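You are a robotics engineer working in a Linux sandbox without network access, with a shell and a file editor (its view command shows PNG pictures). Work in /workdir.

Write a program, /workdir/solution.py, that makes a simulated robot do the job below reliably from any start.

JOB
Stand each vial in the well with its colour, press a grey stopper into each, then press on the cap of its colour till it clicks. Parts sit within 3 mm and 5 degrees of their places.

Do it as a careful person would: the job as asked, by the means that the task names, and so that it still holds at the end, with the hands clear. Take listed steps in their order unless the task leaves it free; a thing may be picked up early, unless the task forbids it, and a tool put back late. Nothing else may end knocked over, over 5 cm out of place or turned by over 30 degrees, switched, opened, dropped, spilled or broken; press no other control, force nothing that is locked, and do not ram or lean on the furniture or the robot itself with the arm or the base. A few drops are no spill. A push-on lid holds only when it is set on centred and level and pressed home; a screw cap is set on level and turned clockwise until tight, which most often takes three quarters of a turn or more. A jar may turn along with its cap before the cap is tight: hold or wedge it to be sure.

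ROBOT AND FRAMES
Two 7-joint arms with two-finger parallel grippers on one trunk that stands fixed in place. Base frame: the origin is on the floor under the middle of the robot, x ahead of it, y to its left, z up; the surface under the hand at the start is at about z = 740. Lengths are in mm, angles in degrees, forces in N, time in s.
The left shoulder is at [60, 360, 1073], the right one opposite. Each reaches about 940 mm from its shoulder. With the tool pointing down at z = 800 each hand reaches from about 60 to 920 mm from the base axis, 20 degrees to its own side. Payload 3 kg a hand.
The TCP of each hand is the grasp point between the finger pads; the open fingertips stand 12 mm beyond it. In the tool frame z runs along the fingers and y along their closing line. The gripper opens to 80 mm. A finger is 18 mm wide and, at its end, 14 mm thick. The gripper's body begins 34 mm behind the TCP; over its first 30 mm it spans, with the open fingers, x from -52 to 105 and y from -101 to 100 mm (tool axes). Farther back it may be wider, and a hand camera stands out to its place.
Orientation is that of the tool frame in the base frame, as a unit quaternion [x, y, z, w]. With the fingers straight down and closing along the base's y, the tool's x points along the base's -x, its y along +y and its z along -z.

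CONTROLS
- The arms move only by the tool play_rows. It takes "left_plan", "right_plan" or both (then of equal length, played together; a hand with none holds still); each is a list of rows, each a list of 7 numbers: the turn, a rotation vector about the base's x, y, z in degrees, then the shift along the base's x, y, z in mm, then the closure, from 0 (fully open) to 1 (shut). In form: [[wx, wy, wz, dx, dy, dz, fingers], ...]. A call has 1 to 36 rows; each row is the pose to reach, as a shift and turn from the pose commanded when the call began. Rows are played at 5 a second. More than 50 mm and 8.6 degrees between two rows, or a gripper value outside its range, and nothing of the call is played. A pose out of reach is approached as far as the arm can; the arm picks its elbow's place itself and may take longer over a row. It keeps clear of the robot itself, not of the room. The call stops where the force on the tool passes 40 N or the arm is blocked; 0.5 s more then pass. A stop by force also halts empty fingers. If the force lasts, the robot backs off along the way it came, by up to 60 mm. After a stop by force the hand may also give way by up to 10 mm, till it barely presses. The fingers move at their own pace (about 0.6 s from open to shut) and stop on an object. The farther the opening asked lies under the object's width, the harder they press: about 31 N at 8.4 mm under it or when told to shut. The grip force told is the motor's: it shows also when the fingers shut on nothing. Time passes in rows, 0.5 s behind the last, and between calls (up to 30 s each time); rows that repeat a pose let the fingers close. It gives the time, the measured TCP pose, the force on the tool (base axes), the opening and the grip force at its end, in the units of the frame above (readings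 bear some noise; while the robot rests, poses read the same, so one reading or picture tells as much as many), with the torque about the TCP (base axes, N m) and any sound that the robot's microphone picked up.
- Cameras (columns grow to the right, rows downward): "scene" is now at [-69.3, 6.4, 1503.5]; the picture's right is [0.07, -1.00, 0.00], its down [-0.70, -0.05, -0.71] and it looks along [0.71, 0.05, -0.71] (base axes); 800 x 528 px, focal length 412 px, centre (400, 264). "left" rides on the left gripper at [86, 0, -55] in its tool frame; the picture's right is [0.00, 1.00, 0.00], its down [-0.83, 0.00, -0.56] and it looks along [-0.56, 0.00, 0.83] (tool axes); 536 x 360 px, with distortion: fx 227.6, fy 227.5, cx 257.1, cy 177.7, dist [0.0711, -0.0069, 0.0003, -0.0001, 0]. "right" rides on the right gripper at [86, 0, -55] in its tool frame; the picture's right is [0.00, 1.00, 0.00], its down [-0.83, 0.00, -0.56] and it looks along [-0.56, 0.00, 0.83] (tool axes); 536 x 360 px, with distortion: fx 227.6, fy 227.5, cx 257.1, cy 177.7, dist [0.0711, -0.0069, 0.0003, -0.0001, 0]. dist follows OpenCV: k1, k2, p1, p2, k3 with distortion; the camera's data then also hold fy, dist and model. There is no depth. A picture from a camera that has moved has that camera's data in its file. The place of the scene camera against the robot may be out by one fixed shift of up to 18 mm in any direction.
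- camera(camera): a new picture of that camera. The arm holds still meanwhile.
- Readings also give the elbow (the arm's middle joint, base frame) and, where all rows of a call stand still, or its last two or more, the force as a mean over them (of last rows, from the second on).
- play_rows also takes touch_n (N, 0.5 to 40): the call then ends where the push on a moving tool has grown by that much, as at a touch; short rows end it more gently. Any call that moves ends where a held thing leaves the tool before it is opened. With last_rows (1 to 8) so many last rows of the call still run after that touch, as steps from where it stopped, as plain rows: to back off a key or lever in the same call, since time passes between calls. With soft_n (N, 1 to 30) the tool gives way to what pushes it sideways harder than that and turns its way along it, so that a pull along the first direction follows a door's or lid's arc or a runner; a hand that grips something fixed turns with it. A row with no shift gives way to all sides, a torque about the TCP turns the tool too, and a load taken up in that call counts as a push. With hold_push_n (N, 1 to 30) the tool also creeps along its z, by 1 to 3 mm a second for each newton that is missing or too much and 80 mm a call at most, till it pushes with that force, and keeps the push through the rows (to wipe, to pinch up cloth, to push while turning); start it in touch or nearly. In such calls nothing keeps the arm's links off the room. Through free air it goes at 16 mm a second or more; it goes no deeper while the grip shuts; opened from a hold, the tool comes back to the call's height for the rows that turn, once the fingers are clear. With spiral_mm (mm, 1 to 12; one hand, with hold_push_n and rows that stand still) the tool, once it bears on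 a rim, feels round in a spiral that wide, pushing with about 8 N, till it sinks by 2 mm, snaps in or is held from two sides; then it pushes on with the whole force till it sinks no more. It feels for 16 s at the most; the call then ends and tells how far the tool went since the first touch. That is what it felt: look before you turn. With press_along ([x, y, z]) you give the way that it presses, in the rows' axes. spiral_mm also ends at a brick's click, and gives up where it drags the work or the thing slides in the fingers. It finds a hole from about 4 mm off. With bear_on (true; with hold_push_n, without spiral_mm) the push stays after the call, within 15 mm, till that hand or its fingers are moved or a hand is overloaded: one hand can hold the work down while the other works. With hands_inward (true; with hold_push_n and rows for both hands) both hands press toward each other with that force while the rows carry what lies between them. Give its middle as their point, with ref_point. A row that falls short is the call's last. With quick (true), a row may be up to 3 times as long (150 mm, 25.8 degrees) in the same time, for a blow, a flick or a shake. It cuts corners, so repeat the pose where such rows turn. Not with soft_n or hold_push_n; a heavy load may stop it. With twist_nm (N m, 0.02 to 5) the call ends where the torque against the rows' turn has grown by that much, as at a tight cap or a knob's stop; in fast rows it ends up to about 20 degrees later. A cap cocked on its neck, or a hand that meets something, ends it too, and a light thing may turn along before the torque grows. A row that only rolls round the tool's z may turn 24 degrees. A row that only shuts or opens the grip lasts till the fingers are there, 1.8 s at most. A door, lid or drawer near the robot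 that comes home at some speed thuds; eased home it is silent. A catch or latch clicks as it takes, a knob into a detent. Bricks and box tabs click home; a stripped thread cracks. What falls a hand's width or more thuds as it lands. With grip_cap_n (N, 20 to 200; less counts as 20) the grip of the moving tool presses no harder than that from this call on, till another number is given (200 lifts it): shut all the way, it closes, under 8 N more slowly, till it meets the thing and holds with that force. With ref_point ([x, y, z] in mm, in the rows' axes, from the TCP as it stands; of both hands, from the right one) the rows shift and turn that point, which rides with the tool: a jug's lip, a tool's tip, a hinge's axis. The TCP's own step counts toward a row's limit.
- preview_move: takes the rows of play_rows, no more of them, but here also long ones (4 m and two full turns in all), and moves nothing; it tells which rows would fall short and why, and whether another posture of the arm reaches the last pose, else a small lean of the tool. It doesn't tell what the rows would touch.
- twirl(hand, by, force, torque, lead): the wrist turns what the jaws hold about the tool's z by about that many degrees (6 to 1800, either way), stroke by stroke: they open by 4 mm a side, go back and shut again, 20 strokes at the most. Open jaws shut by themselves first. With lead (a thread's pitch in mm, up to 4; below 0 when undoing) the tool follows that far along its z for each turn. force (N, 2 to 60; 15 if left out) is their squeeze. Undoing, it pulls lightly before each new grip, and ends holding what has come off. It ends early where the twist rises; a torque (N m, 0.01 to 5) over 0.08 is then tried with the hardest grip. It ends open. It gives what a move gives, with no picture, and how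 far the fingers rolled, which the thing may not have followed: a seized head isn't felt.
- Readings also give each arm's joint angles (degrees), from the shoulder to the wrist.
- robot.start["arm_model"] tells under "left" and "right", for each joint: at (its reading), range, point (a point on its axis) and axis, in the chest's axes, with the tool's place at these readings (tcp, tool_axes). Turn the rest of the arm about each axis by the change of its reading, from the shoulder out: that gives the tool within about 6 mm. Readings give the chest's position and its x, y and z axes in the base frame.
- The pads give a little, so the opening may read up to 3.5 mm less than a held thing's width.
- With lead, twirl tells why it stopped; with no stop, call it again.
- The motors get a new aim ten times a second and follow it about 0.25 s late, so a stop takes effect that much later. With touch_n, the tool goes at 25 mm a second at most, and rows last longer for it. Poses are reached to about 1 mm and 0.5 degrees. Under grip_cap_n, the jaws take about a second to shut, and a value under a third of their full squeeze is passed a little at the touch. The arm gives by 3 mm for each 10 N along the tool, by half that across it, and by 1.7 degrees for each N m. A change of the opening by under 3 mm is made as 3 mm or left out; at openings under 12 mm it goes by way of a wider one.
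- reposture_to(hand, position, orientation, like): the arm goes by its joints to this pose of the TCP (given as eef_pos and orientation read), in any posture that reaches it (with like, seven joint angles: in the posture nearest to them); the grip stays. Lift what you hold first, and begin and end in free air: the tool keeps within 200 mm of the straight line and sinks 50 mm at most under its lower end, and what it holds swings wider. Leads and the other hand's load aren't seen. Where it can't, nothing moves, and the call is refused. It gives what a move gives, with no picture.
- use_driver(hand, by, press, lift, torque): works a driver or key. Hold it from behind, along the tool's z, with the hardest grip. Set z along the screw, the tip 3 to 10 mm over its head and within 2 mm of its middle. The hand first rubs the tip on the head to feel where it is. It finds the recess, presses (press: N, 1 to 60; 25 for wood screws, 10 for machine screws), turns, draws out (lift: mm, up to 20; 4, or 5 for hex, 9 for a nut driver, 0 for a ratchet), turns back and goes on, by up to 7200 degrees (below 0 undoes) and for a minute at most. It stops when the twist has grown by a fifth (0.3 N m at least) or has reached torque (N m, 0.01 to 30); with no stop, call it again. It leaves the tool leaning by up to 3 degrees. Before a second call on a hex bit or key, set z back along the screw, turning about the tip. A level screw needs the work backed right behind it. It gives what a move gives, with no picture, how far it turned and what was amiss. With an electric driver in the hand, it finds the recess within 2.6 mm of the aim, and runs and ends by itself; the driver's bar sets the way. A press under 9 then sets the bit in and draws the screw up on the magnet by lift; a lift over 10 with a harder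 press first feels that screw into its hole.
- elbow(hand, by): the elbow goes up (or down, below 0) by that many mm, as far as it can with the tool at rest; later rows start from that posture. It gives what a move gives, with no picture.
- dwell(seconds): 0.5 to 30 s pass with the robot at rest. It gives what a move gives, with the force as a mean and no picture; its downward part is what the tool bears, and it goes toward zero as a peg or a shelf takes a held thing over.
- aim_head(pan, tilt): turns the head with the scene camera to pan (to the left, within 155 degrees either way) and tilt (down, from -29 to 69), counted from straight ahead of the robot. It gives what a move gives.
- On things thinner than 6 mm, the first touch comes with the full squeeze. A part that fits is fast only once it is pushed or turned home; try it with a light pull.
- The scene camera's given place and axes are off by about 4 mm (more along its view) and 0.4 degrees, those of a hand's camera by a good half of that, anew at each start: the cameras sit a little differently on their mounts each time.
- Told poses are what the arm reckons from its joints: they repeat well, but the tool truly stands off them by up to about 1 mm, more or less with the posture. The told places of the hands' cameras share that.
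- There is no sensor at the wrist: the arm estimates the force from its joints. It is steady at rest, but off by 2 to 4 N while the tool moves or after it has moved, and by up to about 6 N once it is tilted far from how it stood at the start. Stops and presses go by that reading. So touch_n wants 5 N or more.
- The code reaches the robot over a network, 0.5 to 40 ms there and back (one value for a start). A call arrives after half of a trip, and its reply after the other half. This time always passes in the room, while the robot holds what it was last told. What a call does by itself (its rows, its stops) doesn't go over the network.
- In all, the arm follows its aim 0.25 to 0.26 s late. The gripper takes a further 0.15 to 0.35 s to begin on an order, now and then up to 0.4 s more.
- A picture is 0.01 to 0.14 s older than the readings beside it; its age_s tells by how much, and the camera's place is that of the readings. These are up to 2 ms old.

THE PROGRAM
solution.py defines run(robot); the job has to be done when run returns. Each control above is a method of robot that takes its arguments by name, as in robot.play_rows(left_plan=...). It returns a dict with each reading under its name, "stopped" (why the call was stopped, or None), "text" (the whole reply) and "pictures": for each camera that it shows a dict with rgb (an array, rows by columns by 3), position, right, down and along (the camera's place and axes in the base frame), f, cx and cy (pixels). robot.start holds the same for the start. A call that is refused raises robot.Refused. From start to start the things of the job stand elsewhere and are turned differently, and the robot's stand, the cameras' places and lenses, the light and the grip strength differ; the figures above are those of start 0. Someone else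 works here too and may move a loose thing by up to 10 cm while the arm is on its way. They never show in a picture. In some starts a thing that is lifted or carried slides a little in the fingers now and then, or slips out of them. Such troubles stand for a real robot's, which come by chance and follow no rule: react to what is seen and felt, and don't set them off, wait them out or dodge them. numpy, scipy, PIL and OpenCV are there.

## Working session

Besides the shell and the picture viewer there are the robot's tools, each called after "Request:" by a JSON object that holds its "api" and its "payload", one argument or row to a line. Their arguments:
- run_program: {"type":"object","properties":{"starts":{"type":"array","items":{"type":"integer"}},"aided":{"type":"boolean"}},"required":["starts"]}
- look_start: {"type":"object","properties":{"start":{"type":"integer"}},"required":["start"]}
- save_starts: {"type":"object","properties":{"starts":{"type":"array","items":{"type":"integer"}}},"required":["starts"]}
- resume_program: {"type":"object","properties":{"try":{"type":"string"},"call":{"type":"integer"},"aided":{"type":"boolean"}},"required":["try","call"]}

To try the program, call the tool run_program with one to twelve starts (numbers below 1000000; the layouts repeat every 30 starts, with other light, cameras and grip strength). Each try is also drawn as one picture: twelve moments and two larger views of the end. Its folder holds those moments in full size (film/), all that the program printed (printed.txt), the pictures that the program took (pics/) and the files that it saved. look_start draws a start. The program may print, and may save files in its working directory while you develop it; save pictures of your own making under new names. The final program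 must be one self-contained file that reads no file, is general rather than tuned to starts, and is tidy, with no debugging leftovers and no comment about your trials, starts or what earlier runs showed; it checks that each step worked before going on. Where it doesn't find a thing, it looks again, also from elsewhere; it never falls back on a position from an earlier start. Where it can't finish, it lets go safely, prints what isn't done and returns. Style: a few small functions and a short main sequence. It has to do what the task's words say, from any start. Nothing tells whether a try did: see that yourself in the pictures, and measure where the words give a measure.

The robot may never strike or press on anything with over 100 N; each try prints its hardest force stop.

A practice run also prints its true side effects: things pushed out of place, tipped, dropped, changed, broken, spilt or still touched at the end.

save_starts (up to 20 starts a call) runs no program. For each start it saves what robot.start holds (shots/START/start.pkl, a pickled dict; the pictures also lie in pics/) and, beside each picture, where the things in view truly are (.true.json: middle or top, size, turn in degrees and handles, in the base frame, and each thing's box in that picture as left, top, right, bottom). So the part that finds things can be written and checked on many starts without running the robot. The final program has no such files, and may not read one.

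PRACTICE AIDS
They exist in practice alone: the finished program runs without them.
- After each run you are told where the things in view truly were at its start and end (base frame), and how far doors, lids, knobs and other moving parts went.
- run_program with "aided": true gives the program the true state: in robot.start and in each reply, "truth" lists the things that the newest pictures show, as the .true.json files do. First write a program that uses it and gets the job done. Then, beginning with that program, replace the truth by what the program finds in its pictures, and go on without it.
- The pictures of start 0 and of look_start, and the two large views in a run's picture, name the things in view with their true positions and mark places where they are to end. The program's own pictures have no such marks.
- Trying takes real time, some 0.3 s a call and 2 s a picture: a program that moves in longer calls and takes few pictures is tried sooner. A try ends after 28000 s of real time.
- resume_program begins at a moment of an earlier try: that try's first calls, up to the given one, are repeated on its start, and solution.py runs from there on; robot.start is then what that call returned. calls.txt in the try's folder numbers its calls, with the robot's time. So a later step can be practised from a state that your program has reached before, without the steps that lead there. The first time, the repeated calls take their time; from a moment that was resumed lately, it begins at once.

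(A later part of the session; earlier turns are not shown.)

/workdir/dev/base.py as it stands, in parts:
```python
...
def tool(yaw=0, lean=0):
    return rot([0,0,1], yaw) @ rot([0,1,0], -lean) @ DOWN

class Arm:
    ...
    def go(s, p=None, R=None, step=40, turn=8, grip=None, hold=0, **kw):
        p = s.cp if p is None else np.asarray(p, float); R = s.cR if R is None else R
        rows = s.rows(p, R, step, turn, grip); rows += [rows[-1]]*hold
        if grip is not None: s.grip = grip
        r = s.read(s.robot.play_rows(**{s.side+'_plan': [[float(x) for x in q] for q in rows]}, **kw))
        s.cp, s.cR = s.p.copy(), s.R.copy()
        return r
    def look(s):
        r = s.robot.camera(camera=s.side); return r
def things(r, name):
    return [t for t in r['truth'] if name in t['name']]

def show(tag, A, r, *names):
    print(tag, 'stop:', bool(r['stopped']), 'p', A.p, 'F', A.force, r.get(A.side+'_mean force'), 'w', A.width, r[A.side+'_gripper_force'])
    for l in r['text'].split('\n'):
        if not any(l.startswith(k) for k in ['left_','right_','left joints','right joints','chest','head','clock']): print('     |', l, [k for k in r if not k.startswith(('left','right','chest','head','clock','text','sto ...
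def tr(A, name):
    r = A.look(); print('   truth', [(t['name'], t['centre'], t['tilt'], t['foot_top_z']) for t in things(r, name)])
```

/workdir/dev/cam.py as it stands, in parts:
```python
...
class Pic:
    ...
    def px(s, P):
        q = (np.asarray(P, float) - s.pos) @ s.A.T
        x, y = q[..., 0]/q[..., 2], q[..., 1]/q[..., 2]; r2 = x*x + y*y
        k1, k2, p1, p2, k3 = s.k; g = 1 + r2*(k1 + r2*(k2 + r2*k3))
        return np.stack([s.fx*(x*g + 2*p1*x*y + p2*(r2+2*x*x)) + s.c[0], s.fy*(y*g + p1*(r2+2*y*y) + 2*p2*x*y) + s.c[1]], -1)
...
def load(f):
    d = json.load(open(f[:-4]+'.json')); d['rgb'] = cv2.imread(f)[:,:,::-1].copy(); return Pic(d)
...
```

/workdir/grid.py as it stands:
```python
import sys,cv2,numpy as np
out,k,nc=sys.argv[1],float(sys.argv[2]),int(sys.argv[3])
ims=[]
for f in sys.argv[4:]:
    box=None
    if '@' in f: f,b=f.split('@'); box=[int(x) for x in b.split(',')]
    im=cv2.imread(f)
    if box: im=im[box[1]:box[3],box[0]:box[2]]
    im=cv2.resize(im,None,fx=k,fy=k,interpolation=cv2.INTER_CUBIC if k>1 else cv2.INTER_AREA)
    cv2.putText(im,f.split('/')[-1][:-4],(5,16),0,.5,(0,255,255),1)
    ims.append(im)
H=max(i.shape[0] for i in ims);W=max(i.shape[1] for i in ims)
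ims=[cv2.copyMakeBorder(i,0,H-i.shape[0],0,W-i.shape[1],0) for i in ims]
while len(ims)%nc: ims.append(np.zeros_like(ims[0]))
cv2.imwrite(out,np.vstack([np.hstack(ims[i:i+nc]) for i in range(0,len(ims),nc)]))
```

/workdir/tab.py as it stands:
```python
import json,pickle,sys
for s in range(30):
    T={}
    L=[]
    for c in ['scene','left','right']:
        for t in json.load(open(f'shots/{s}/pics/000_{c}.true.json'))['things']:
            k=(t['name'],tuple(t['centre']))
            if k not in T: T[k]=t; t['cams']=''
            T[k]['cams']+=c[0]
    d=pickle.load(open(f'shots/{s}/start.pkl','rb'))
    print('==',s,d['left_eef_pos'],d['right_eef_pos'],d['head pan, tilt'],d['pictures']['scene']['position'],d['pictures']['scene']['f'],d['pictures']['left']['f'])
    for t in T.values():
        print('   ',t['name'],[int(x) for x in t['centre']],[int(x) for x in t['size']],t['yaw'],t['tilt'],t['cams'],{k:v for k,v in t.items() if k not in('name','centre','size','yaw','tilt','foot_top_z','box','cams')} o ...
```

```bash
cd /workdir; D=$(ls -d runs/* | tail -1); cut -c1-300 $D/printed.txt | sed "s/'vial stopper', \[737.*'vial stopper', \[6/[6/"; ls $D/pics/*.png | tr '\n' ' ' | sed "s#$D/pics/##g"
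```

```text
grip stop: False p [743.8 452.1 838.1] F [ 0.2 -0.6 -0.7] [0.32, -0.46, -0.57] w 30.7 31.4
lift stop: False p [743.8 453.3 960.4] F [ 0.2 -0.3 -1.7] [0.38, -0.2, -1.63] w 30.7 31.4
down stop: True p [644.4 -91.1 843.9] F [ 0.4 -1.1 -0.6] None w 30.7 31.0
     | stopped in row 13 (left hand): the force on the tool changed by as much as was asked; the commanded pose now lies on the row's line, as far along as the tool got []
open stop: False p [644.2 -90.6 843.8] F [ 0.9 -0.5 -1.6] [0.79, -0.93, -1.25] w 55.7 0.0
   truth [('blue label vial', [644.0, -91.0, 802.0], 0, [755.0, 849.0])]
grip stop: False p [ 598.8 -234.7  766.5] F [1.3 2.2 0.6] [1.14, 2.18, 0.63] w 28.4 31.1
   truth [('vial stopper', [737.0, -255.0, 755.0], 0, [749.0, 762.0]), ('vial stopper', [598.0, -176.0, 755.0], 0, [749.0, 762.0]), ('vial stopper', [599.0, -236.0, 889.0], 0, [883.0, 896.0])]
   truth [([645.0, -91.0, 867.0], 0, [861.0, 874.0])]
down stop: True p [644.6 -91.  861.6] F [-1.1 -0.3 -0.2] None w 29.6 31.2
     | stopped in row 11 (right hand): the force on the tool changed by as much as was asked; the commanded pose now lies on the row's line, as far along as the tool got []
   truth [([645.0, -91.0, 851.0], 0, [844.0, 857.0])]
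open stop: False p [644.6 -91.  861.5] F [-0.7  0.  -1.1] [-0.77, -0.13, -0.82] w 48.4 0.0
   truth [([645.0, -92.0, 848.0], 0, [842.0, 855.0])]
   truth [([645.0, -92.0, 848.0], 0, [842.0, 855.0])]
down stop: True p [644.9 -89.7 866.9] F [ 0.2 -0.4 -0.3] None w 0.0 24.2
     | stopped in row 9 (right hand): the force on the tool changed by as much as was asked; the commanded pose now lies on the row's line, as far along as the tool got []
   truth [([645.0, -92.0, 848.0], 0, [842.0, 855.0])]
push stop: False p [645.1 -89.6 866.8] F [-0.4 -0.9  3.2] [-0.45, -0.91, 3.22] w 0.0 23.9
push stop: False p [645.  -89.5 866.8] F [ 0.1 -1.1  6.3] [0.05, -1.13, 6.32] w 0.0 24.0
push stop: False p [645.1 -89.4 866.7] F [-1.  -1.8  9.4] [-1.06, -1.86, 9.52] w 0.0 23.9
push stop: False p [645.2 -89.6 866.3] F [-2.1 -1.2 13.1] [-2.25, -1.85, 13.24] w 0.0 24.1
push stop: False p [645.6 -89.6 866.2] F [-3.7 -1.9 17.1] [-3.73, -1.99, 17.04] w 0.0 23.8
push stop: False p [645.4 -89.9 865.6] F [-4.1 -2.1 20.7] [-3.78, -2.59, 20.57] w 0.0 23.8
     | heard: snap ['heard']
push stop: False p [645.7 -89.5 865.6] F [-5.3 -3.4 24.7] [-5.41, -3.41, 24.68] w 0.0 24.1
push stop: False p [645.9 -89.5 865.6] F [-6.7 -3.  28.3] [-6.74, -3.07, 28.44] w 0.0 24.1
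push stop: False p [645.8 -89.6 865.5] F [-6.3 -3.4 31.5] [-6.45, -3.38, 31.53] w 0.0 23.5
   truth [([646.0, -91.0, 847.0], 0, [840.0, 853.0])]
   truth [([645.0, -92.0, 847.0], 0, [841.0, 854.0])]
down stop: True p [ 684.7 -182.3  798.8] F [-0.7 -0.1  0.7] None w 56.0 0.2
     | stopped in row 3 (right hand): the force on the tool changed by as much as was asked; the commanded pose now lies on the row's line, as far along as the tool got []
grip stop: False p [ 684.  -181.   799.2] F [-1.6  1.3 -0.7] [-1.26, 1.17, -0.18] w 0.0 21.5
   truth [('blue vial cap', [681.0, -183.0, 756.0], 0, [749.0, 764.0])]
lift stop: False p [ 680.8 -182.8  920. ] F [-1.6 -0.3 -0.6] [-1.41, -0.37, -0.45] w 0.0 21.5
   truth [('blue vial cap', [681.0, -183.0, 756.0], 0, [749.0, 764.0])]
   truth [('blue vial cap', [681.0, -183.0, 756.0], 0, [749.0, 764.0])]
down stop: True p [645.3 -90.8 865.7] F [-0.7  1.1 -0.6] None w 0.0 21.5
     | stopped in row 10 (right hand): the force on the tool changed by as much as was asked; the commanded pose now lies on the row's line, as far along as the tool got []
   truth [('blue vial cap', [681.0, -183.0, 756.0], 0, [749.0, 764.0])]
open stop: False p [644.5 -91.1 865.9] F [-0.9  0.8 -0.5] [-0.93, 0.87, -0.22] w 56.3 0.1
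   truth [('blue vial cap', [681.0, -183.0, 756.0], 0, [749.0, 764.0])]
   truth [('blue vial cap', [681.0, -183.0, 756.0], 0, [749.0, 764.0])]
down stop: True p [644.7 -90.4 865.6] F [-0.4 -0.9  0.5] None w 0.0 24.6
     | stopped in row 15 (right hand): the force on the tool changed by as much as was asked; the commanded pose now lies on the row's line, as far along as the tool got []
   truth [('blue vial cap', [681.0, -183.0, 756.0], 0, [749.0, 764.0])]
push stop: False p [644.9 -90.3 865.5] F [-1.1 -1.3  4. ] [-1.18, -1.31, 4.07] w 0.0 24.5
push stop: False p [644.8 -90.2 865.5] F [-0.4 -1.4  7.5] [-0.44, -1.3, 7.54] w 0.0 24.0
push stop: False p [645.2 -90.  865.5] F [-3.1 -1.2 12. ] [-3.11, -1.27, 11.94] w 0.0 24.2
push stop: False p [645.2 -90.  865.4] F [-2.9 -1.8 15.3] [-3.0, -1.83, 15.26] w 0.0 24.5
push stop: False p [645.3 -89.9 865.7] F [-4.1 -2.4 19.1] [-4.11, -2.43, 19.04] w 0.0 24.1
push stop: False p [645.5 -89.8 865.7] F [-5.5 -3.1 23. ] [-5.44, -3.07, 22.98] w 0.0 24.5
push stop: False p [645.7 -90.  865.7] F [-6.6 -2.6 26.6] [-6.7, -2.61, 26.58] w 0.0 24.3
push stop: False p [646.2 -89.8 865.6] F [-8.  -4.3 30.7] [-8.06, -4.15, 30.58] w 0.0 24.3
push stop: False p [646.1 -90.  865.6] F [-7.  -3.  32.7] [-7.17, -3.38, 32.93] w 0.0 24.4
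push stop: False p [646.3 -89.7 865.6] F [-8.4 -5.1 37. ] [-8.33, -5.14, 36.94] w 0.0 23.9
   truth [('blue vial cap', [682.0, -183.0, 756.0], 0, [749.0, 764.0])]
   truth [('blue label vial', [645.0, -91.0, 802.0], 0, [755.0, 849.0]), ('blue vial cap', [682.0, -183.0, 756.0], 0, [749.0, 764.0])]
   truth [('blue label vial', [645.0, -91.0, 802.0], 0, [755.0, 849.0]), ('blue vial cap', [682.0, -183.0, 756.0], 0, [749.0, 764.0])]
000_left.png 000_right.png 000_scene.png 013_left.png 023_right.png 027_right.png 029_right.png 032_right.png 035_right.png 037_right.png 050_right.png 052_right.png 054_right.png 057_right.png 059_right.png 061_right.png 064_right.png 067_right.png 070_right.png 072_right.png 075_right.png 078_right.png 091_right.png 093_right.png 096_right.png 099_scene.png 101_left.png 104_left.png 105_scene.png 107_left.png 109_left.png 
```

```bash
cd /workdir; P=runs/006_start0/pics; python grid.py v/a.png 1.5 2 $P/101_left.png $P/104_left.png $P/107_left.png $P/109_left.png $P/027_right.png $P/093_right.png; python grid.py v/b.png 2 2 $P/099_scene.png@300,50,700,400 $P/105_scene.png@300,50,700,400
```

```text
(no output)
```

View /workdir/v/a.png

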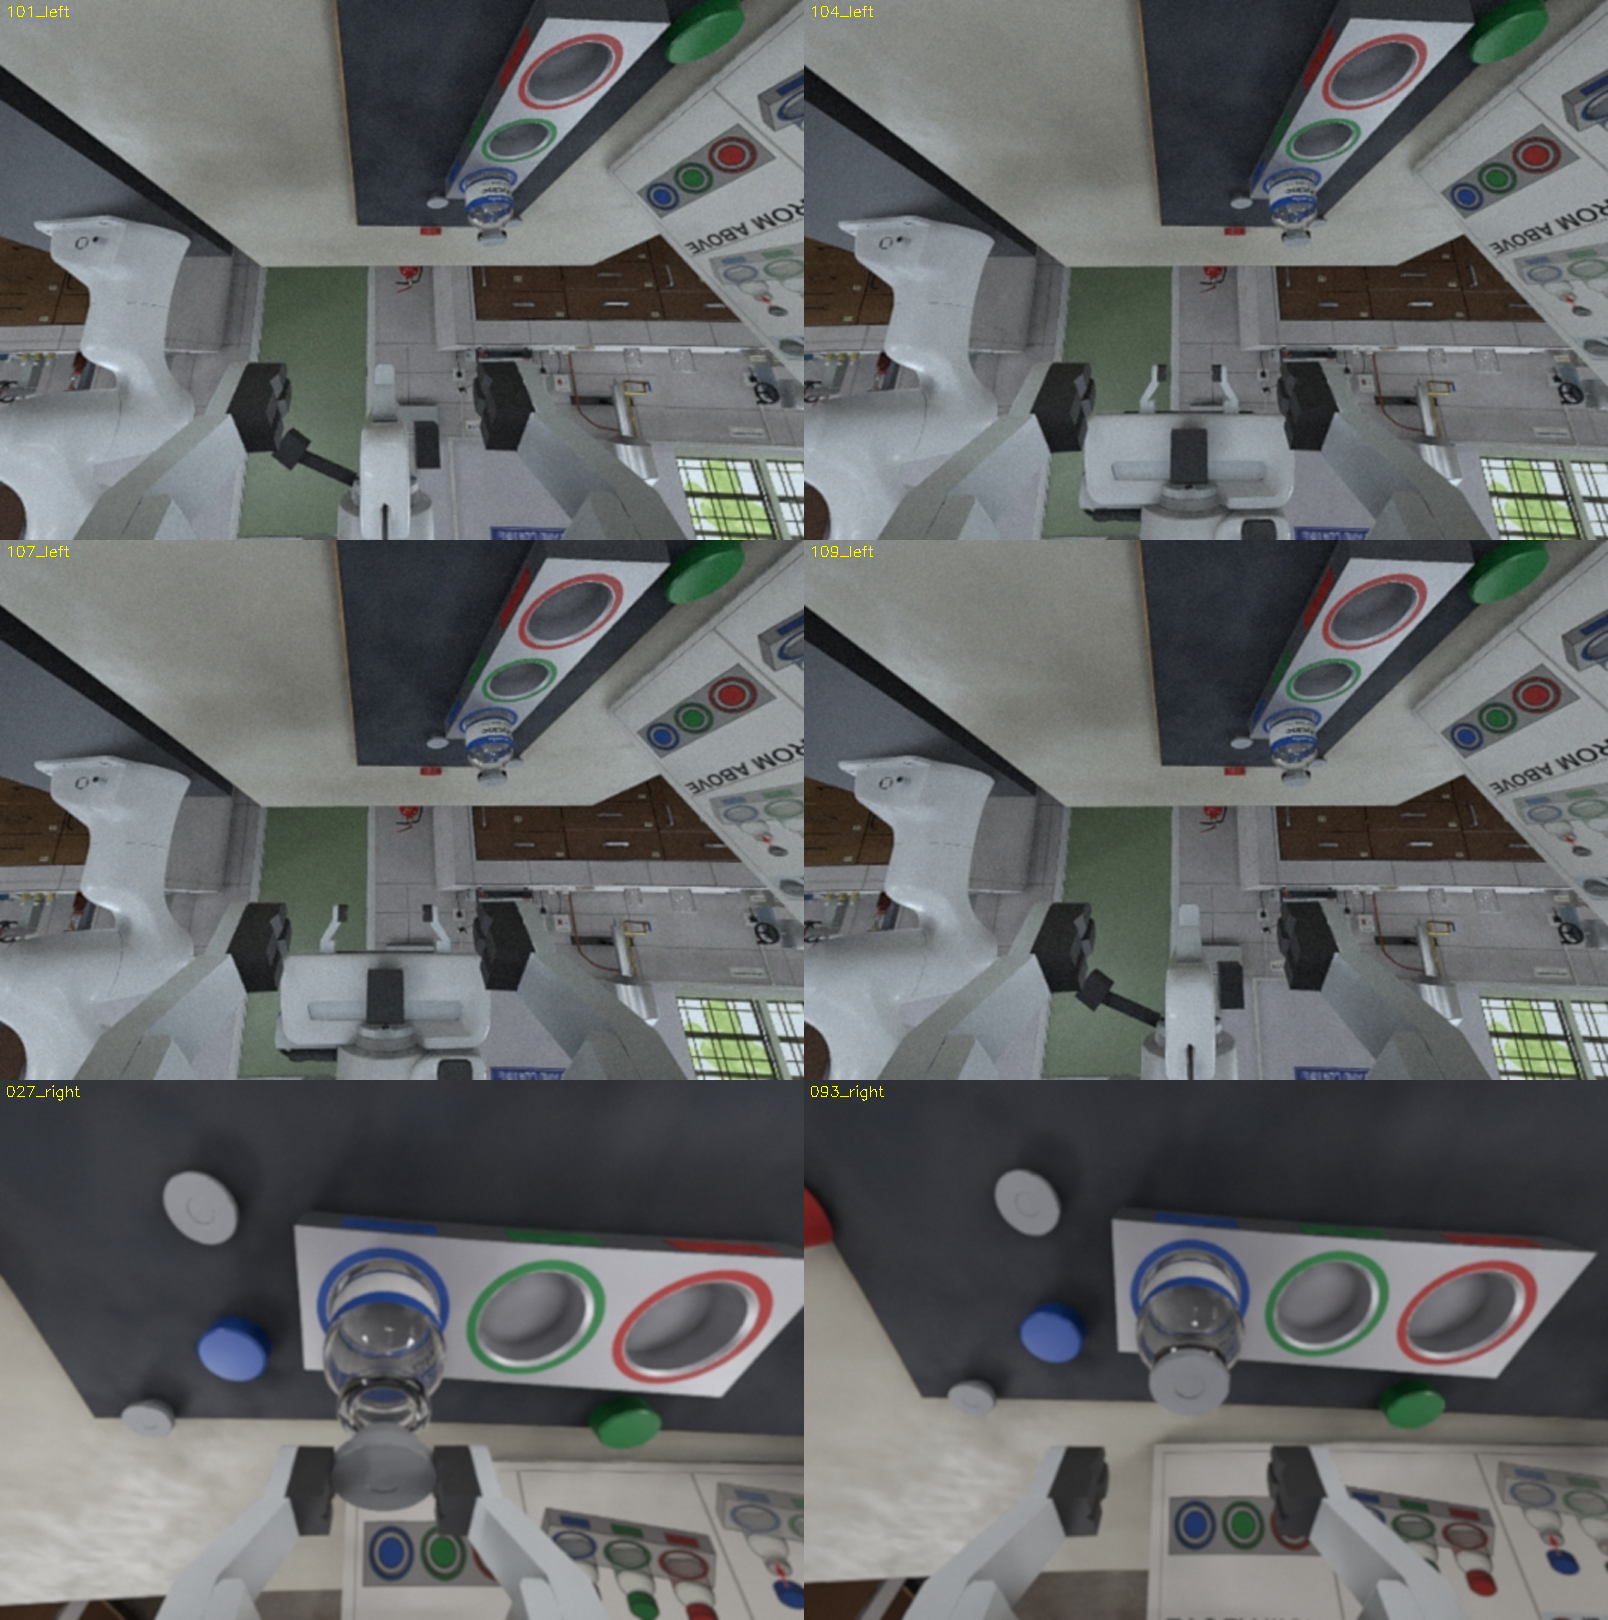

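View /workdir/v/b.png

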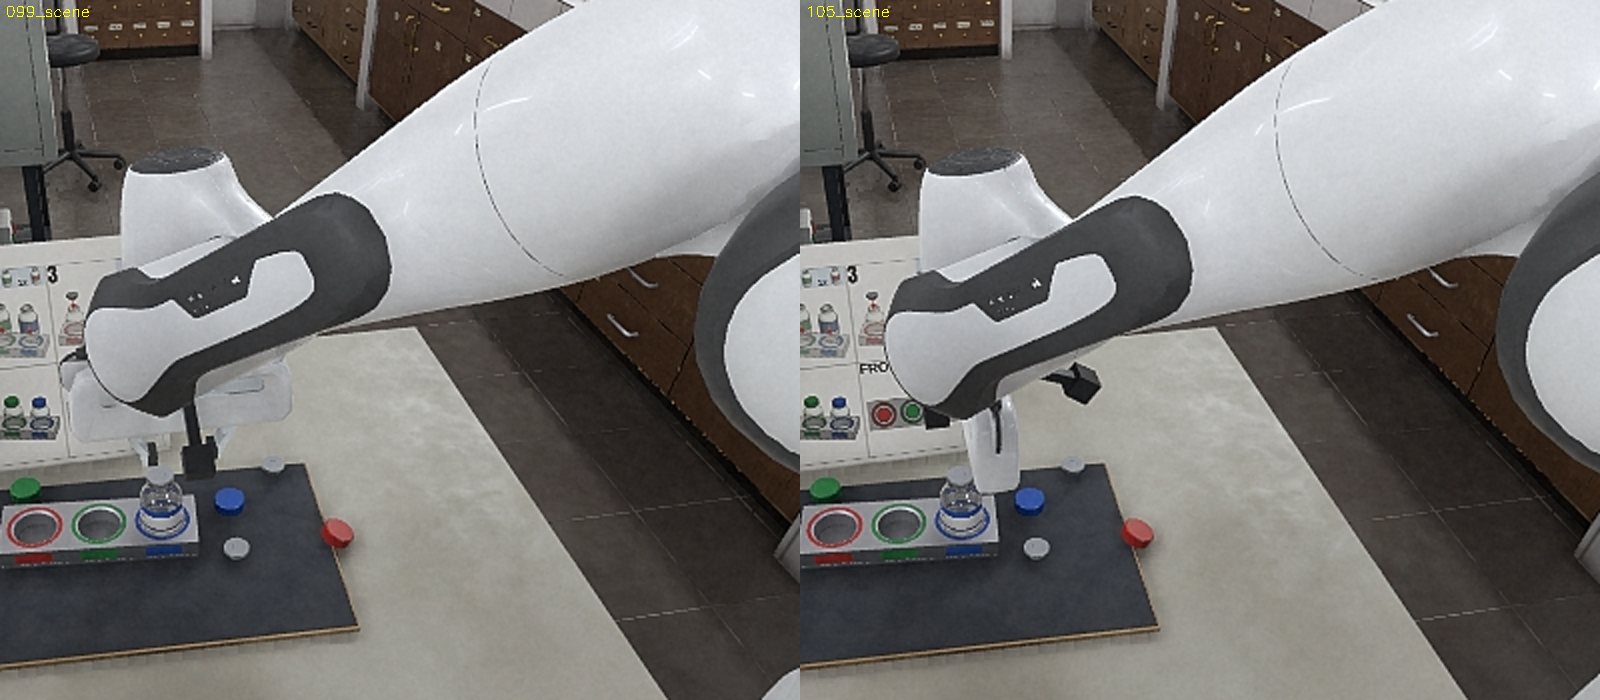

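```bash
cd /workdir; cat > t2.py <<'E'
import sys; sys.path.insert(0,'dev')
from cam import *
def plane(p,o,a,b,ra,rb,k=3,g=20):
    A,B=np.meshgrid(np.arange(*ra,1/k),np.arange(*rb,1/k))
    uv=p.px(np.array(o)+A[...,None]*np.array(a)+B[...,None]*np.array(b)).astype(np.float32)
    im=cv2.remap(p.rgb,uv[...,0],uv[...,1],cv2.INTER_CUBIC)[:,:,::-1].copy()
    for x in range(-400,400,g):
        if ra[0]<x<ra[1]:
            u=int((x-ra[0])*k); im[:,u]=(im[:,u]*.6+np.array([0,100,100])).astype(np.uint8); cv2.putText(im,str(x),(u-10,12),0,.35,(0,255,255))
        if rb[0]<x<rb[1]:
            u=int((x-rb[0])*k); im[u]=(im[u]*.6+np.array([0,100,100])).astype(np.uint8); cv2.putText(im,str(x),(0,u),0,.35,(0,255,255))
    return im
if __name__=='__main__':
    P='runs/006_start0/pics/'
    a=plane(load(P+'109_left.png'),[520,-100,1000],[-1,0,0],[0,0,-1],(-130,130),(-160,30))
    b=plane(load(P+'107_left.png'),[520,-100,1000],[-1,0,0],[0,0,-1],(-130,130),(-160,30))
    cv2.imwrite('v/a.png',np.hstack([a,b]))
E
python t2.py
```

```text
(no output)
```

View /workdir/v/a.png

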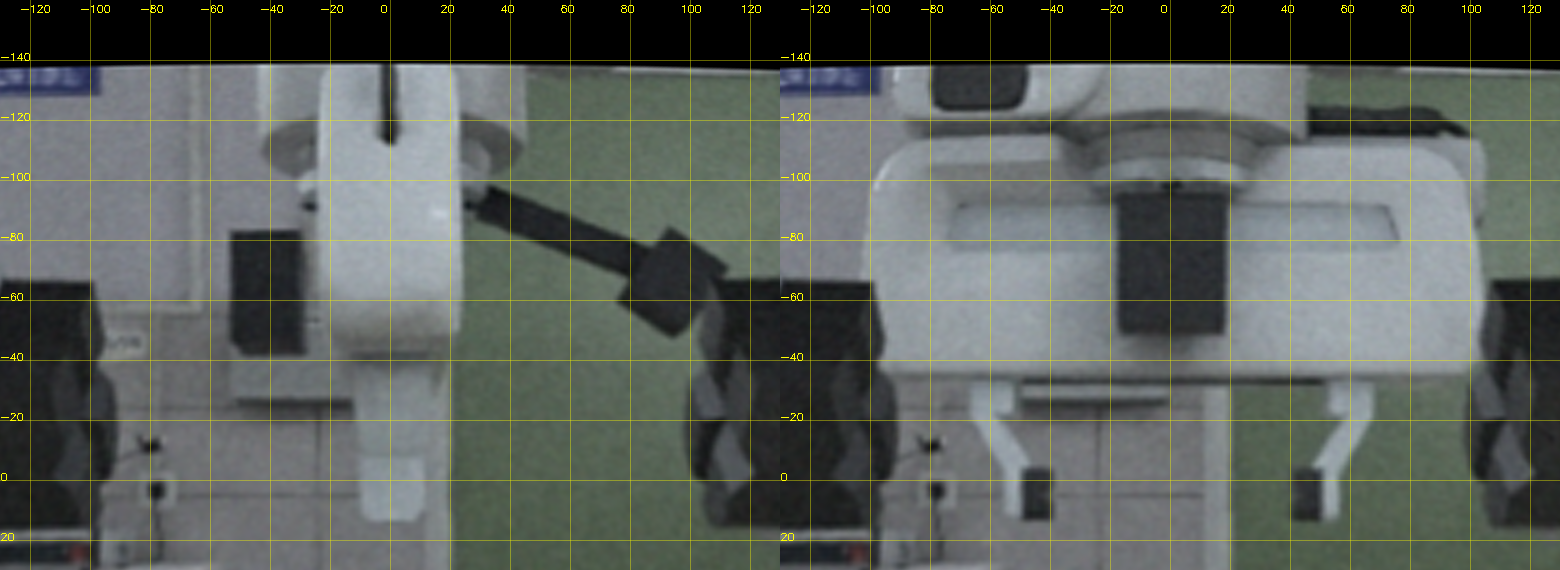

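```bash
cd /workdir
cat > dev/e4.py <<'E'
def near(A, name, p):
    t = min(things(A.look(), name), key=lambda t: np.linalg.norm(np.array(t['centre'])-p)); return t['centre'], t['tilt']
def trial(A, name, b, z0, z1, offs):
    for d in offs:
        A.go([b[0]+d[0], b[1]+d[1], z0]); A.go([b[0]+d[0], b[1]+d[1], z0])
        r = A.go([b[0]+d[0], b[1]+d[1], z1], step=2, touch_n=6)
        print(name, d, A.p, A.width, r.get('heard'), near(A, name, A.p))
        A.go(A.p*[1,1,0]+[0,0,z0])
def run(robot):
    L, R = Arm(robot,'left'), Arm(robot,'right')
    S = robot.start
    v = np.array(things(S,'blue label')[0]['centre'])
    b = np.array([644.4,-90.7])
    R.go([500,-400,1000])
    L.go([v[0], v[1], 920], tool())
    L.go([v[0], v[1], 841], tool(), step=20)
    L.go(grip=1, hold=4)
    L.go([v[0], v[1], 960], step=20)
    L.go([b[0], b[1], 960], tool()); L.go([b[0], b[1], 890], tool())
    trial(L, 'blue label', b, 876, 835, [(0,2),(0,-3),(0,4),(2,0),(-3,0),(4,0)])
    L.go([b[0], b[1], 876], tool())
    L.go([b[0], b[1], 830], step=5, touch_n=8)
    L.go(grip=0.3, hold=2); tr(L,'blue label')
    L.go([b[0], b[1], 960])
    L.go([500, 300, 1000])
    s = np.array(things(S,'stopper')[2]['centre'])
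    R.go([s[0], s[1], 850], tool(90), grip=0.4)
    R.go([s[0], s[1], 775], tool(90), step=20)
    R.go([s[0], s[1], 767], tool(90), step=20)
    R.go(grip=1, hold=4)
    R.go([s[0], s[1], 900], step=30)
    R.go([b[0], b[1], 900], tool(0))
    trial(R, 'stopper', b, 876, 850, [(0,1.5),(0,-2),(0,3),(1.5,0),(-2,0),(3,0)])
    R.go([b[0], b[1], 876], tool())
    R.go([b[0], b[1], 840], step=2, touch_n=6)
    R.go(grip=0.4, hold=2); tr(R,'stopper')
    R.go([b[0], b[1], 875]); R.go(grip=1,hold=2)
    R.go([b[0], b[1], 840], step=2, touch_n=5)
    show('press', R, R.go(hold=12, hold_push_n=28))
    R.go([b[0], b[1], 920]); tr(R,'stopper')
    s = np.array(things(S,'blue vial cap')[0]['centre'])
    R.go([s[0], s[1], 920], tool(110), grip=0.3); R.look()
    R.go([s[0], s[1], 790], tool(110), step=20); R.look()
    show('down', R, R.go([s[0], s[1], 765], tool(110), step=4, touch_n=6)); R.look()
    show('grip', R, R.go(grip=1, hold=4)); tr(R,'blue vial cap')
    show('lift', R, R.go([s[0], s[1], 920], step=30, hold=3)); tr(R,'blue vial cap')
    R.go([b[0], b[1], 920], tool(0))
    trial(R, 'blue vial cap', b, 876, 840, [(0,0),(0,1.5),(0,-2),(0,3),(1.5,0),(-2,0),(3,0)])
    R.go([b[0], b[1], 876], tool()); tr(R,'blue vial cap')
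    show('down', R, R.go([b[0], b[1], 840], step=2, touch_n=6)); tr(R,'blue vial cap')
    show('open', R, R.go(grip=0.3, hold=2)); tr(R,'blue vial cap')
    R.go([b[0], b[1], 885]); R.go(grip=1,hold=2); tr(R,'blue vial cap')
    show('down', R, R.go([b[0], b[1], 840], step=2, touch_n=5)); tr(R,'blue vial cap')
    for k in range(11):
        show('push', R, R.go(R.cp-[0,0,2], hold=3))
        if R.force[2] > 33: break
    tr(R,'blue vial cap')
    R.go([b[0], b[1], 920],grip=0.4); tr(R,'blue')
    R.go([b[0]-60, b[1], 880],tool(0,30)); tr(R,'blue')
E
cat dev/base.py dev/e4.py > solution.py
```

```text
(no output)
```

Request:
{"api": "run_program", "payload": {
  "starts": [0],
  "aided": true
}}

```text
start 0: the program ran to its end; ended at 176 s after 162 calls; force stops 0; side effects: none; picture: runs/007_start0/film.png
truly, at the start (base frame, mm): capping block middle [651.0, -14.0, 763.0], turned -95.0 degrees; red label vial middle [754.0, 268.0, 796.0], turned -166.0 degrees; green label vial middle [602.0, 261.0, 796.0], turned -60.0 degrees; blue label vial middle [744.0, 453.0, 796.0], turned 167.0 degrees; vial stopper middle [737.0, -255.0, 755.0], turned -2.0 degrees; vial stopper middle [598.0, -176.0, 755.0], turned 7.0 degrees; vial stopper middle [599.0, -235.0, 755.0], turned -38.0 degrees; red vial cap middle [606.0, -306.0, 754.0], turned -159.0 degrees; green vial cap middle [747.0, 77.0, 756.0], turned 124.0 degrees; blue vial cap middle [681.0, -183.0, 756.0], turned 87.0 degrees; vial kit board middle [624.0, 81.0, 744.0], turned -92.0 degrees
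truly, at the end (base frame, mm): capping block middle [652.0, -14.0, 763.0], turned -95.0 degrees; red label vial middle [755.0, 268.0, 796.0], turned -166.0 degrees; green label vial middle [602.0, 261.0, 796.0], turned -60.0 degrees; blue label vial middle [645.0, -91.0, 802.0], turned 167.0 degrees; vial stopper middle [737.0, -255.0, 755.0], turned -2.0 degrees; vial stopper middle [599.0, -176.0, 755.0], turned 7.0 degrees; vial stopper middle [645.0, -91.0, 847.0], turned -127.0 degrees; red vial cap middle [606.0, -306.0, 754.0], turned -159.0 degrees; green vial cap middle [748.0, 77.0, 756.0], turned 124.0 degrees; blue vial cap middle [645.0, -91.0, 849.0], turned -15.0 degrees; vial kit board middle [625.0, 81.0, 744.0], turned -92.0 degrees; vial leaflet middle [902.0, 87.0, 873.0], turned -89.0 degrees
.4 859.1] 38.3 None ([645.0, -91.0, 850.0], 1)
blue vial cap (-2, 0) [642.5 -90.6 869.6] 38.3 None ([642.0, -91.0, 861.0], 1)
blue vial cap (3, 0) [647.7 -90.1 862.2] 38.3 None ([647.0, -90.0, 854.0], 17)
   truth [('blue vial cap', [644.0, -91.0, 868.0], 17, [853.0, 883.0])]
down stop: True p [645.7 -90.3 869.8] F [-1.   1.3 -0.5] None w 37.7 29.4
     | stopped in row 7 (right hand): the force on the tool changed by as much as was asked; the commanded pose now lies on the row's line, as far along as the tool got []
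   truth [('blue vial cap', [645.0, -90.0, 861.0], 1, [854.0, 869.0])]
open stop: False p [644.4 -90.4 870. ] F [-0.3  1.4  0.2] [-0.4, 1.4, 0.07] w 55.7 0.1
   truth [('blue vial cap', [644.0, -92.0, 850.0], 0, [843.0, 858.0])]
   truth [('blue vial cap', [644.0, -92.0, 850.0], 0, [843.0, 858.0])]
down stop: True p [645.1 -90.8 869.7] F [-1.4  0.3  0.2] None w 0.0 22.2
     | stopped in row 10 (right hand): the force on the tool changed by as much as was asked; the commanded pose now lies on the row's line, as far along as the tool got []
   truth [('blue vial cap', [644.0, -92.0, 850.0], 0, [843.0, 858.0])]
push stop: False p [645.3 -90.7 869.6] F [-1.9  0.2  3. ] [-1.98, 0.19, 3.11] w 0.0 21.9
push stop: False p [645.5 -90.4 869.4] F [-0.9  0.3  7.4] [-0.9, 0.33, 7.43] w 0.0 21.3
push stop: False p [645.8 -90.  868.9] F [-1.3  0.2 10.7] [-1.5, -0.02, 10.72] w 0.0 21.9
push stop: False p [645.7 -90.2 868.2] F [-2.6  0.8 12.1] [-2.7, 0.77, 12.09] w 0.0 21.6
     | heard: snap ['heard']
push stop: False p [646.1 -90.3 868.1] F [-3.6  0.1 16.4] [-3.78, -0.05, 16.47] w 0.0 22.1
push stop: False p [646.2 -90.  868.1] F [-3.2 -0.9 19. ] [-3.39, -1.0, 19.05] w 0.0 22.2
push stop: False p [646.3 -90.  868.1] F [-3.9 -1.3 22.5] [-3.92, -1.41, 22.53] w 0.0 21.5
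push stop: False p [646.5 -90.  868.1] F [-5.4 -2.2 26.5] [-5.36, -2.28, 26.28] w 0.0 21.8
push stop: False p [646.7 -89.9 868.1] F [-7.  -3.  30.4] [-6.99, -3.05, 30.24] w 0.0 21.9
push stop: False p [646.9 -89.5 867.9] F [-7.6 -3.2 32.3] [-7.68, -3.18, 32.26] w 0.0 21.4
push stop: False p [647.2 -89.2 867.9] F [-8.7 -3.6 35.7] [-8.84, -3.53, 35.71] w 0.0 22.0
   truth [('blue vial cap', [647.0, -91.0, 849.0], 1, [841.0, 857.0])]
   truth [('blue label vial', [645.0, -91.0, 802.0], 0, [755.0, 849.0]), ('blue vial cap', [645.0, -91.0, 849.0], 0, [841.0, 856.0])]
   truth [('blue label vial', [645.0, -91.0, 802.0], 0, [755.0, 849.0]), ('blue vial cap', [645.0, -91.0, 849.0], 0, [841.0, 856.0])]
```

```bash
cd /workdir; D=$(ls -d runs/* | tail -1); cut -c1-200 $D/printed.txt | grep -v 'stopped in row' | head -48
```

```text
blue label (0, 2) [643.4 -90.2 864.5] 30.7 None ([644.0, -90.0, 821.0], 0)
blue label (0, -3) [644.  -93.1 864. ] 30.7 None ([645.0, -93.0, 821.0], 0)
blue label (0, 4) [645.1 -87.  867.5] 30.7 None ([646.0, -87.0, 824.0], 0)
blue label (2, 0) [645.8 -91.9 863.8] 30.7 None ([646.0, -92.0, 821.0], 1)
blue label (-3, 0) [642.5 -91.4 864. ] 30.7 None ([643.0, -92.0, 821.0], 0)
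blue label (4, 0) [648.5 -92.1 865.7] 30.7 None ([648.0, -92.0, 822.0], 2)
   truth [('blue label vial', [644.0, -91.0, 802.0], 0, [755.0, 849.0])]
stopper (0, 1.5) [644.6 -90.  862. ] 29.6 None ([646.0, -90.0, 850.0], 0)
stopper (0, -2) [644.2 -92.5 861.5] 29.6 None ([645.0, -92.0, 850.0], 0)
stopper (0, 3) [645.5 -87.3 867.8] 29.6 None ([646.0, -87.0, 856.0], 0)
stopper (1.5, 0) [645.9 -90.2 867.5] 29.6 None ([647.0, -90.0, 856.0], 0)
stopper (-2, 0) [642.6 -90.7 861.6] 29.6 None ([644.0, -91.0, 850.0], 0)
stopper (3, 0) [646.9 -89.9 867.4] 29.6 None ([648.0, -90.0, 856.0], 0)
   truth [('vial stopper', [737.0, -255.0, 755.0], 0, [749.0, 762.0]), ('vial stopper', [598.0, -176.0, 755.0], 0, [749.0, 762.0]), ('vial stopper', [645.0, -91.0, 848.0], 0, [842.0, 855.0])]
press stop: False p [646.2 -90.1 865.7] F [-8.3 -4.5 28.1] [-7.24, -3.73, 25.16] w 0.0 24.2
     | heard: snap ['heard']
   truth [('vial stopper', [737.0, -255.0, 755.0], 0, [749.0, 762.0]), ('vial stopper', [599.0, -176.0, 755.0], 0, [749.0, 762.0]), ('vial stopper', [645.0, -91.0, 847.0], 0, [841.0, 854.0])]
down stop: False p [ 680.8 -182.3  766.1] F [-1.2  0.2  1.3] None w 56.0 0.1
grip stop: False p [ 680.8 -182.7  765.6] F [-1.3  1.1 -0.7] [-1.19, 0.83, 0.3] w 38.3 31.0
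   truth [('blue vial cap', [681.0, -184.0, 757.0], 0, [749.0, 764.0])]
lift stop: False p [ 681.2 -183.3  919.8] F [ 0.3  1.  -0.9] [0.05, 0.83, -0.39] w 38.3 30.9
   truth [('blue vial cap', [682.0, -184.0, 911.0], 0, [903.0, 919.0])]
blue vial cap (0, 0) [644.6 -90.8 859.3] 38.3 None ([644.0, -91.0, 850.0], 1)
blue vial cap (0, 1.5) [645.2 -89.4 868.8] 38.3 None ([644.0, -90.0, 860.0], 1)
blue vial cap (0, -2) [644.2 -92.1 869.8] 38.3 None ([643.0, -92.0, 861.0], 1)
blue vial cap (0, 3) [644.3 -88.2 869.9] 38.3 None ([644.0, -88.0, 861.0], 1)
blue vial cap (1.5, 0) [645.7 -90.4 859.1] 38.3 None ([645.0, -91.0, 850.0], 1)
blue vial cap (-2, 0) [642.5 -90.6 869.6] 38.3 None ([642.0, -91.0, 861.0], 1)
blue vial cap (3, 0) [647.7 -90.1 862.2] 38.3 None ([647.0, -90.0, 854.0], 17)
   truth [('blue vial cap', [644.0, -91.0, 868.0], 17, [853.0, 883.0])]
down stop: True p [645.7 -90.3 869.8] F [-1.   1.3 -0.5] None w 37.7 29.4
   truth [('blue vial cap', [645.0, -90.0, 861.0], 1, [854.0, 869.0])]
open stop: False p [644.4 -90.4 870. ] F [-0.3  1.4  0.2] [-0.4, 1.4, 0.07] w 55.7 0.1
   truth [('blue vial cap', [644.0, -92.0, 850.0], 0, [843.0, 858.0])]
   truth [('blue vial cap', [644.0, -92.0, 850.0], 0, [843.0, 858.0])]
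down stop: True p [645.1 -90.8 869.7] F [-1.4  0.3  0.2] None w 0.0 22.2
   truth [('blue vial cap', [644.0, -92.0, 850.0], 0, [843.0, 858.0])]
push stop: False p [645.3 -90.7 869.6] F [-1.9  0.2  3. ] [-1.98, 0.19, 3.11] w 0.0 21.9
push stop: False p [645.5 -90.4 869.4] F [-0.9  0.3  7.4] [-0.9, 0.33, 7.43] w 0.0 21.3
push stop: False p [645.8 -90.  868.9] F [-1.3  0.2 10.7] [-1.5, -0.02, 10.72] w 0.0 21.9
push stop: False p [645.7 -90.2 868.2] F [-2.6  0.8 12.1] [-2.7, 0.77, 12.09] w 0.0 21.6
     | heard: snap ['heard']
push stop: False p [646.1 -90.3 868.1] F [-3.6  0.1 16.4] [-3.78, -0.05, 16.47] w 0.0 22.1
push stop: False p [646.2 -90.  868.1] F [-3.2 -0.9 19. ] [-3.39, -1.0, 19.05] w 0.0 22.2
push stop: False p [646.3 -90.  868.1] F [-3.9 -1.3 22.5] [-3.92, -1.41, 22.53] w 0.0 21.5
push stop: False p [646.5 -90.  868.1] F [-5.4 -2.2 26.5] [-5.36, -2.28, 26.28] w 0.0 21.8
push stop: False p [646.7 -89.9 868.1] F [-7.  -3.  30.4] [-6.99, -3.05, 30.24] w 0.0 21.9
push stop: False p [646.9 -89.5 867.9] F [-7.6 -3.2 32.3] [-7.68, -3.18, 32.26] w 0.0 21.4
```

```bash
cd /workdir
cat > t3.py <<'E'
import pickle,numpy as np,cv2
from scipy.spatial.transform import Rotation as Rot
ims=[]
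for s in range(30):
    d=pickle.load(open(f'shots/{s}/start.pkl','rb'))
    for h in ['left','right']:
        p=d['pictures'][h]; R=Rot.from_quat(d[h+'_orientation']).as_matrix()
        if s<5: print(s,h,((p['position']-d[h+'_eef_pos'])@R).round(1),(p['along']@R).round(4),(p['right']@R).round(4),p['cx'],p['cy'],p['dist'],d[h+'_gripper_width'])
        ims.append(p['rgb'][:,:,::-1])
m=np.median(ims,0).astype(np.uint8)
rows=[cv2.resize(i[225:360,40:480],None,fx=2,fy=2,interpolation=cv2.INTER_CUBIC) for i in [m]+ims[2:9]]
for r in rows: r[:,200]=(0,255,255); r[:,680]=(0,255,255); r[36]=(0,255,255)
cv2.imwrite('v/a.png',np.vstack([np.hstack(rows[i:i+2]) for i in range(0,8,2)]))
E
python t3.py
```

```text
0 left [ 84.6  -0.2 -54.5] [-5.625e-01 -4.000e-04  8.268e-01] [0.0011 1.     0.0013] 257.1 177.7 [ 0.0711 -0.0069  0.0003 -0.0001  0.    ] 80.0
0 right [ 85.1  -0.4 -54. ] [-0.5619  0.      0.8272] [1.e-03 1.e+00 7.e-04] 257.1 177.7 [ 0.0711 -0.0069  0.0003 -0.0001  0.    ] 80.0
1 left [ 85.1  -0.1 -53.8] [-5.630e-01 -5.000e-04  8.265e-01] [-1.e-03  1.e+00 -2.e-04] 257.1 177.7 [ 0.0711 -0.0069  0.0003 -0.0001  0.    ] 80.1
1 right [ 85.5  -0.9 -54. ] [-5.632e-01  4.000e-04  8.263e-01] [ 2.e-04  1.e+00 -5.e-04] 257.1 177.7 [ 0.0711 -0.0069  0.0003 -0.0001  0.    ] 80.1
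2 left [ 85.6   1.  -54.6] [-5.616e-01 -8.000e-04  8.274e-01] [0.    1.    0.001] 257.1 177.7 [ 0.0711 -0.0069  0.0003 -0.0001  0.    ] 80.0
2 right [ 85.    0.5 -53.9] [-0.5615 -0.0013  0.8275] [-8.e-04  1.e+00  9.e-04] 257.1 177.7 [ 0.0711 -0.0069  0.0003 -0.0001  0.    ] 80.0
3 left [ 84.8   1.3 -54.2] [-5.609e-01 -6.000e-04  8.278e-01] [1.e-04 1.e+00 8.e-04] 257.1 177.7 [ 0.0711 -0.0069  0.0003 -0.0001  0.    ] 80.1
3 right [ 85.    0.2 -53.8] [-5.626e-01 -4.000e-04  8.268e-01] [0.0013 1.     0.0013] 257.1 177.7 [ 0.0711 -0.0069  0.0003 -0.0001  0.    ] 80.1
4 left [ 86.8   1.  -54.2] [-5.633e-01  4.000e-04  8.263e-01] [1.2e-03 1.0e+00 3.0e-04] 257.1 177.7 [ 0.0711 -0.0069  0.0003 -0.0001  0.    ] 80.0
4 right [ 85.5   0.9 -54. ] [-5.638e-01 -7.000e-04  8.259e-01] [0.0013 1.     0.0016] 257.1 177.7 [ 0.0711 -0.0069  0.0003 -0.0001  0.    ] 80.0
```

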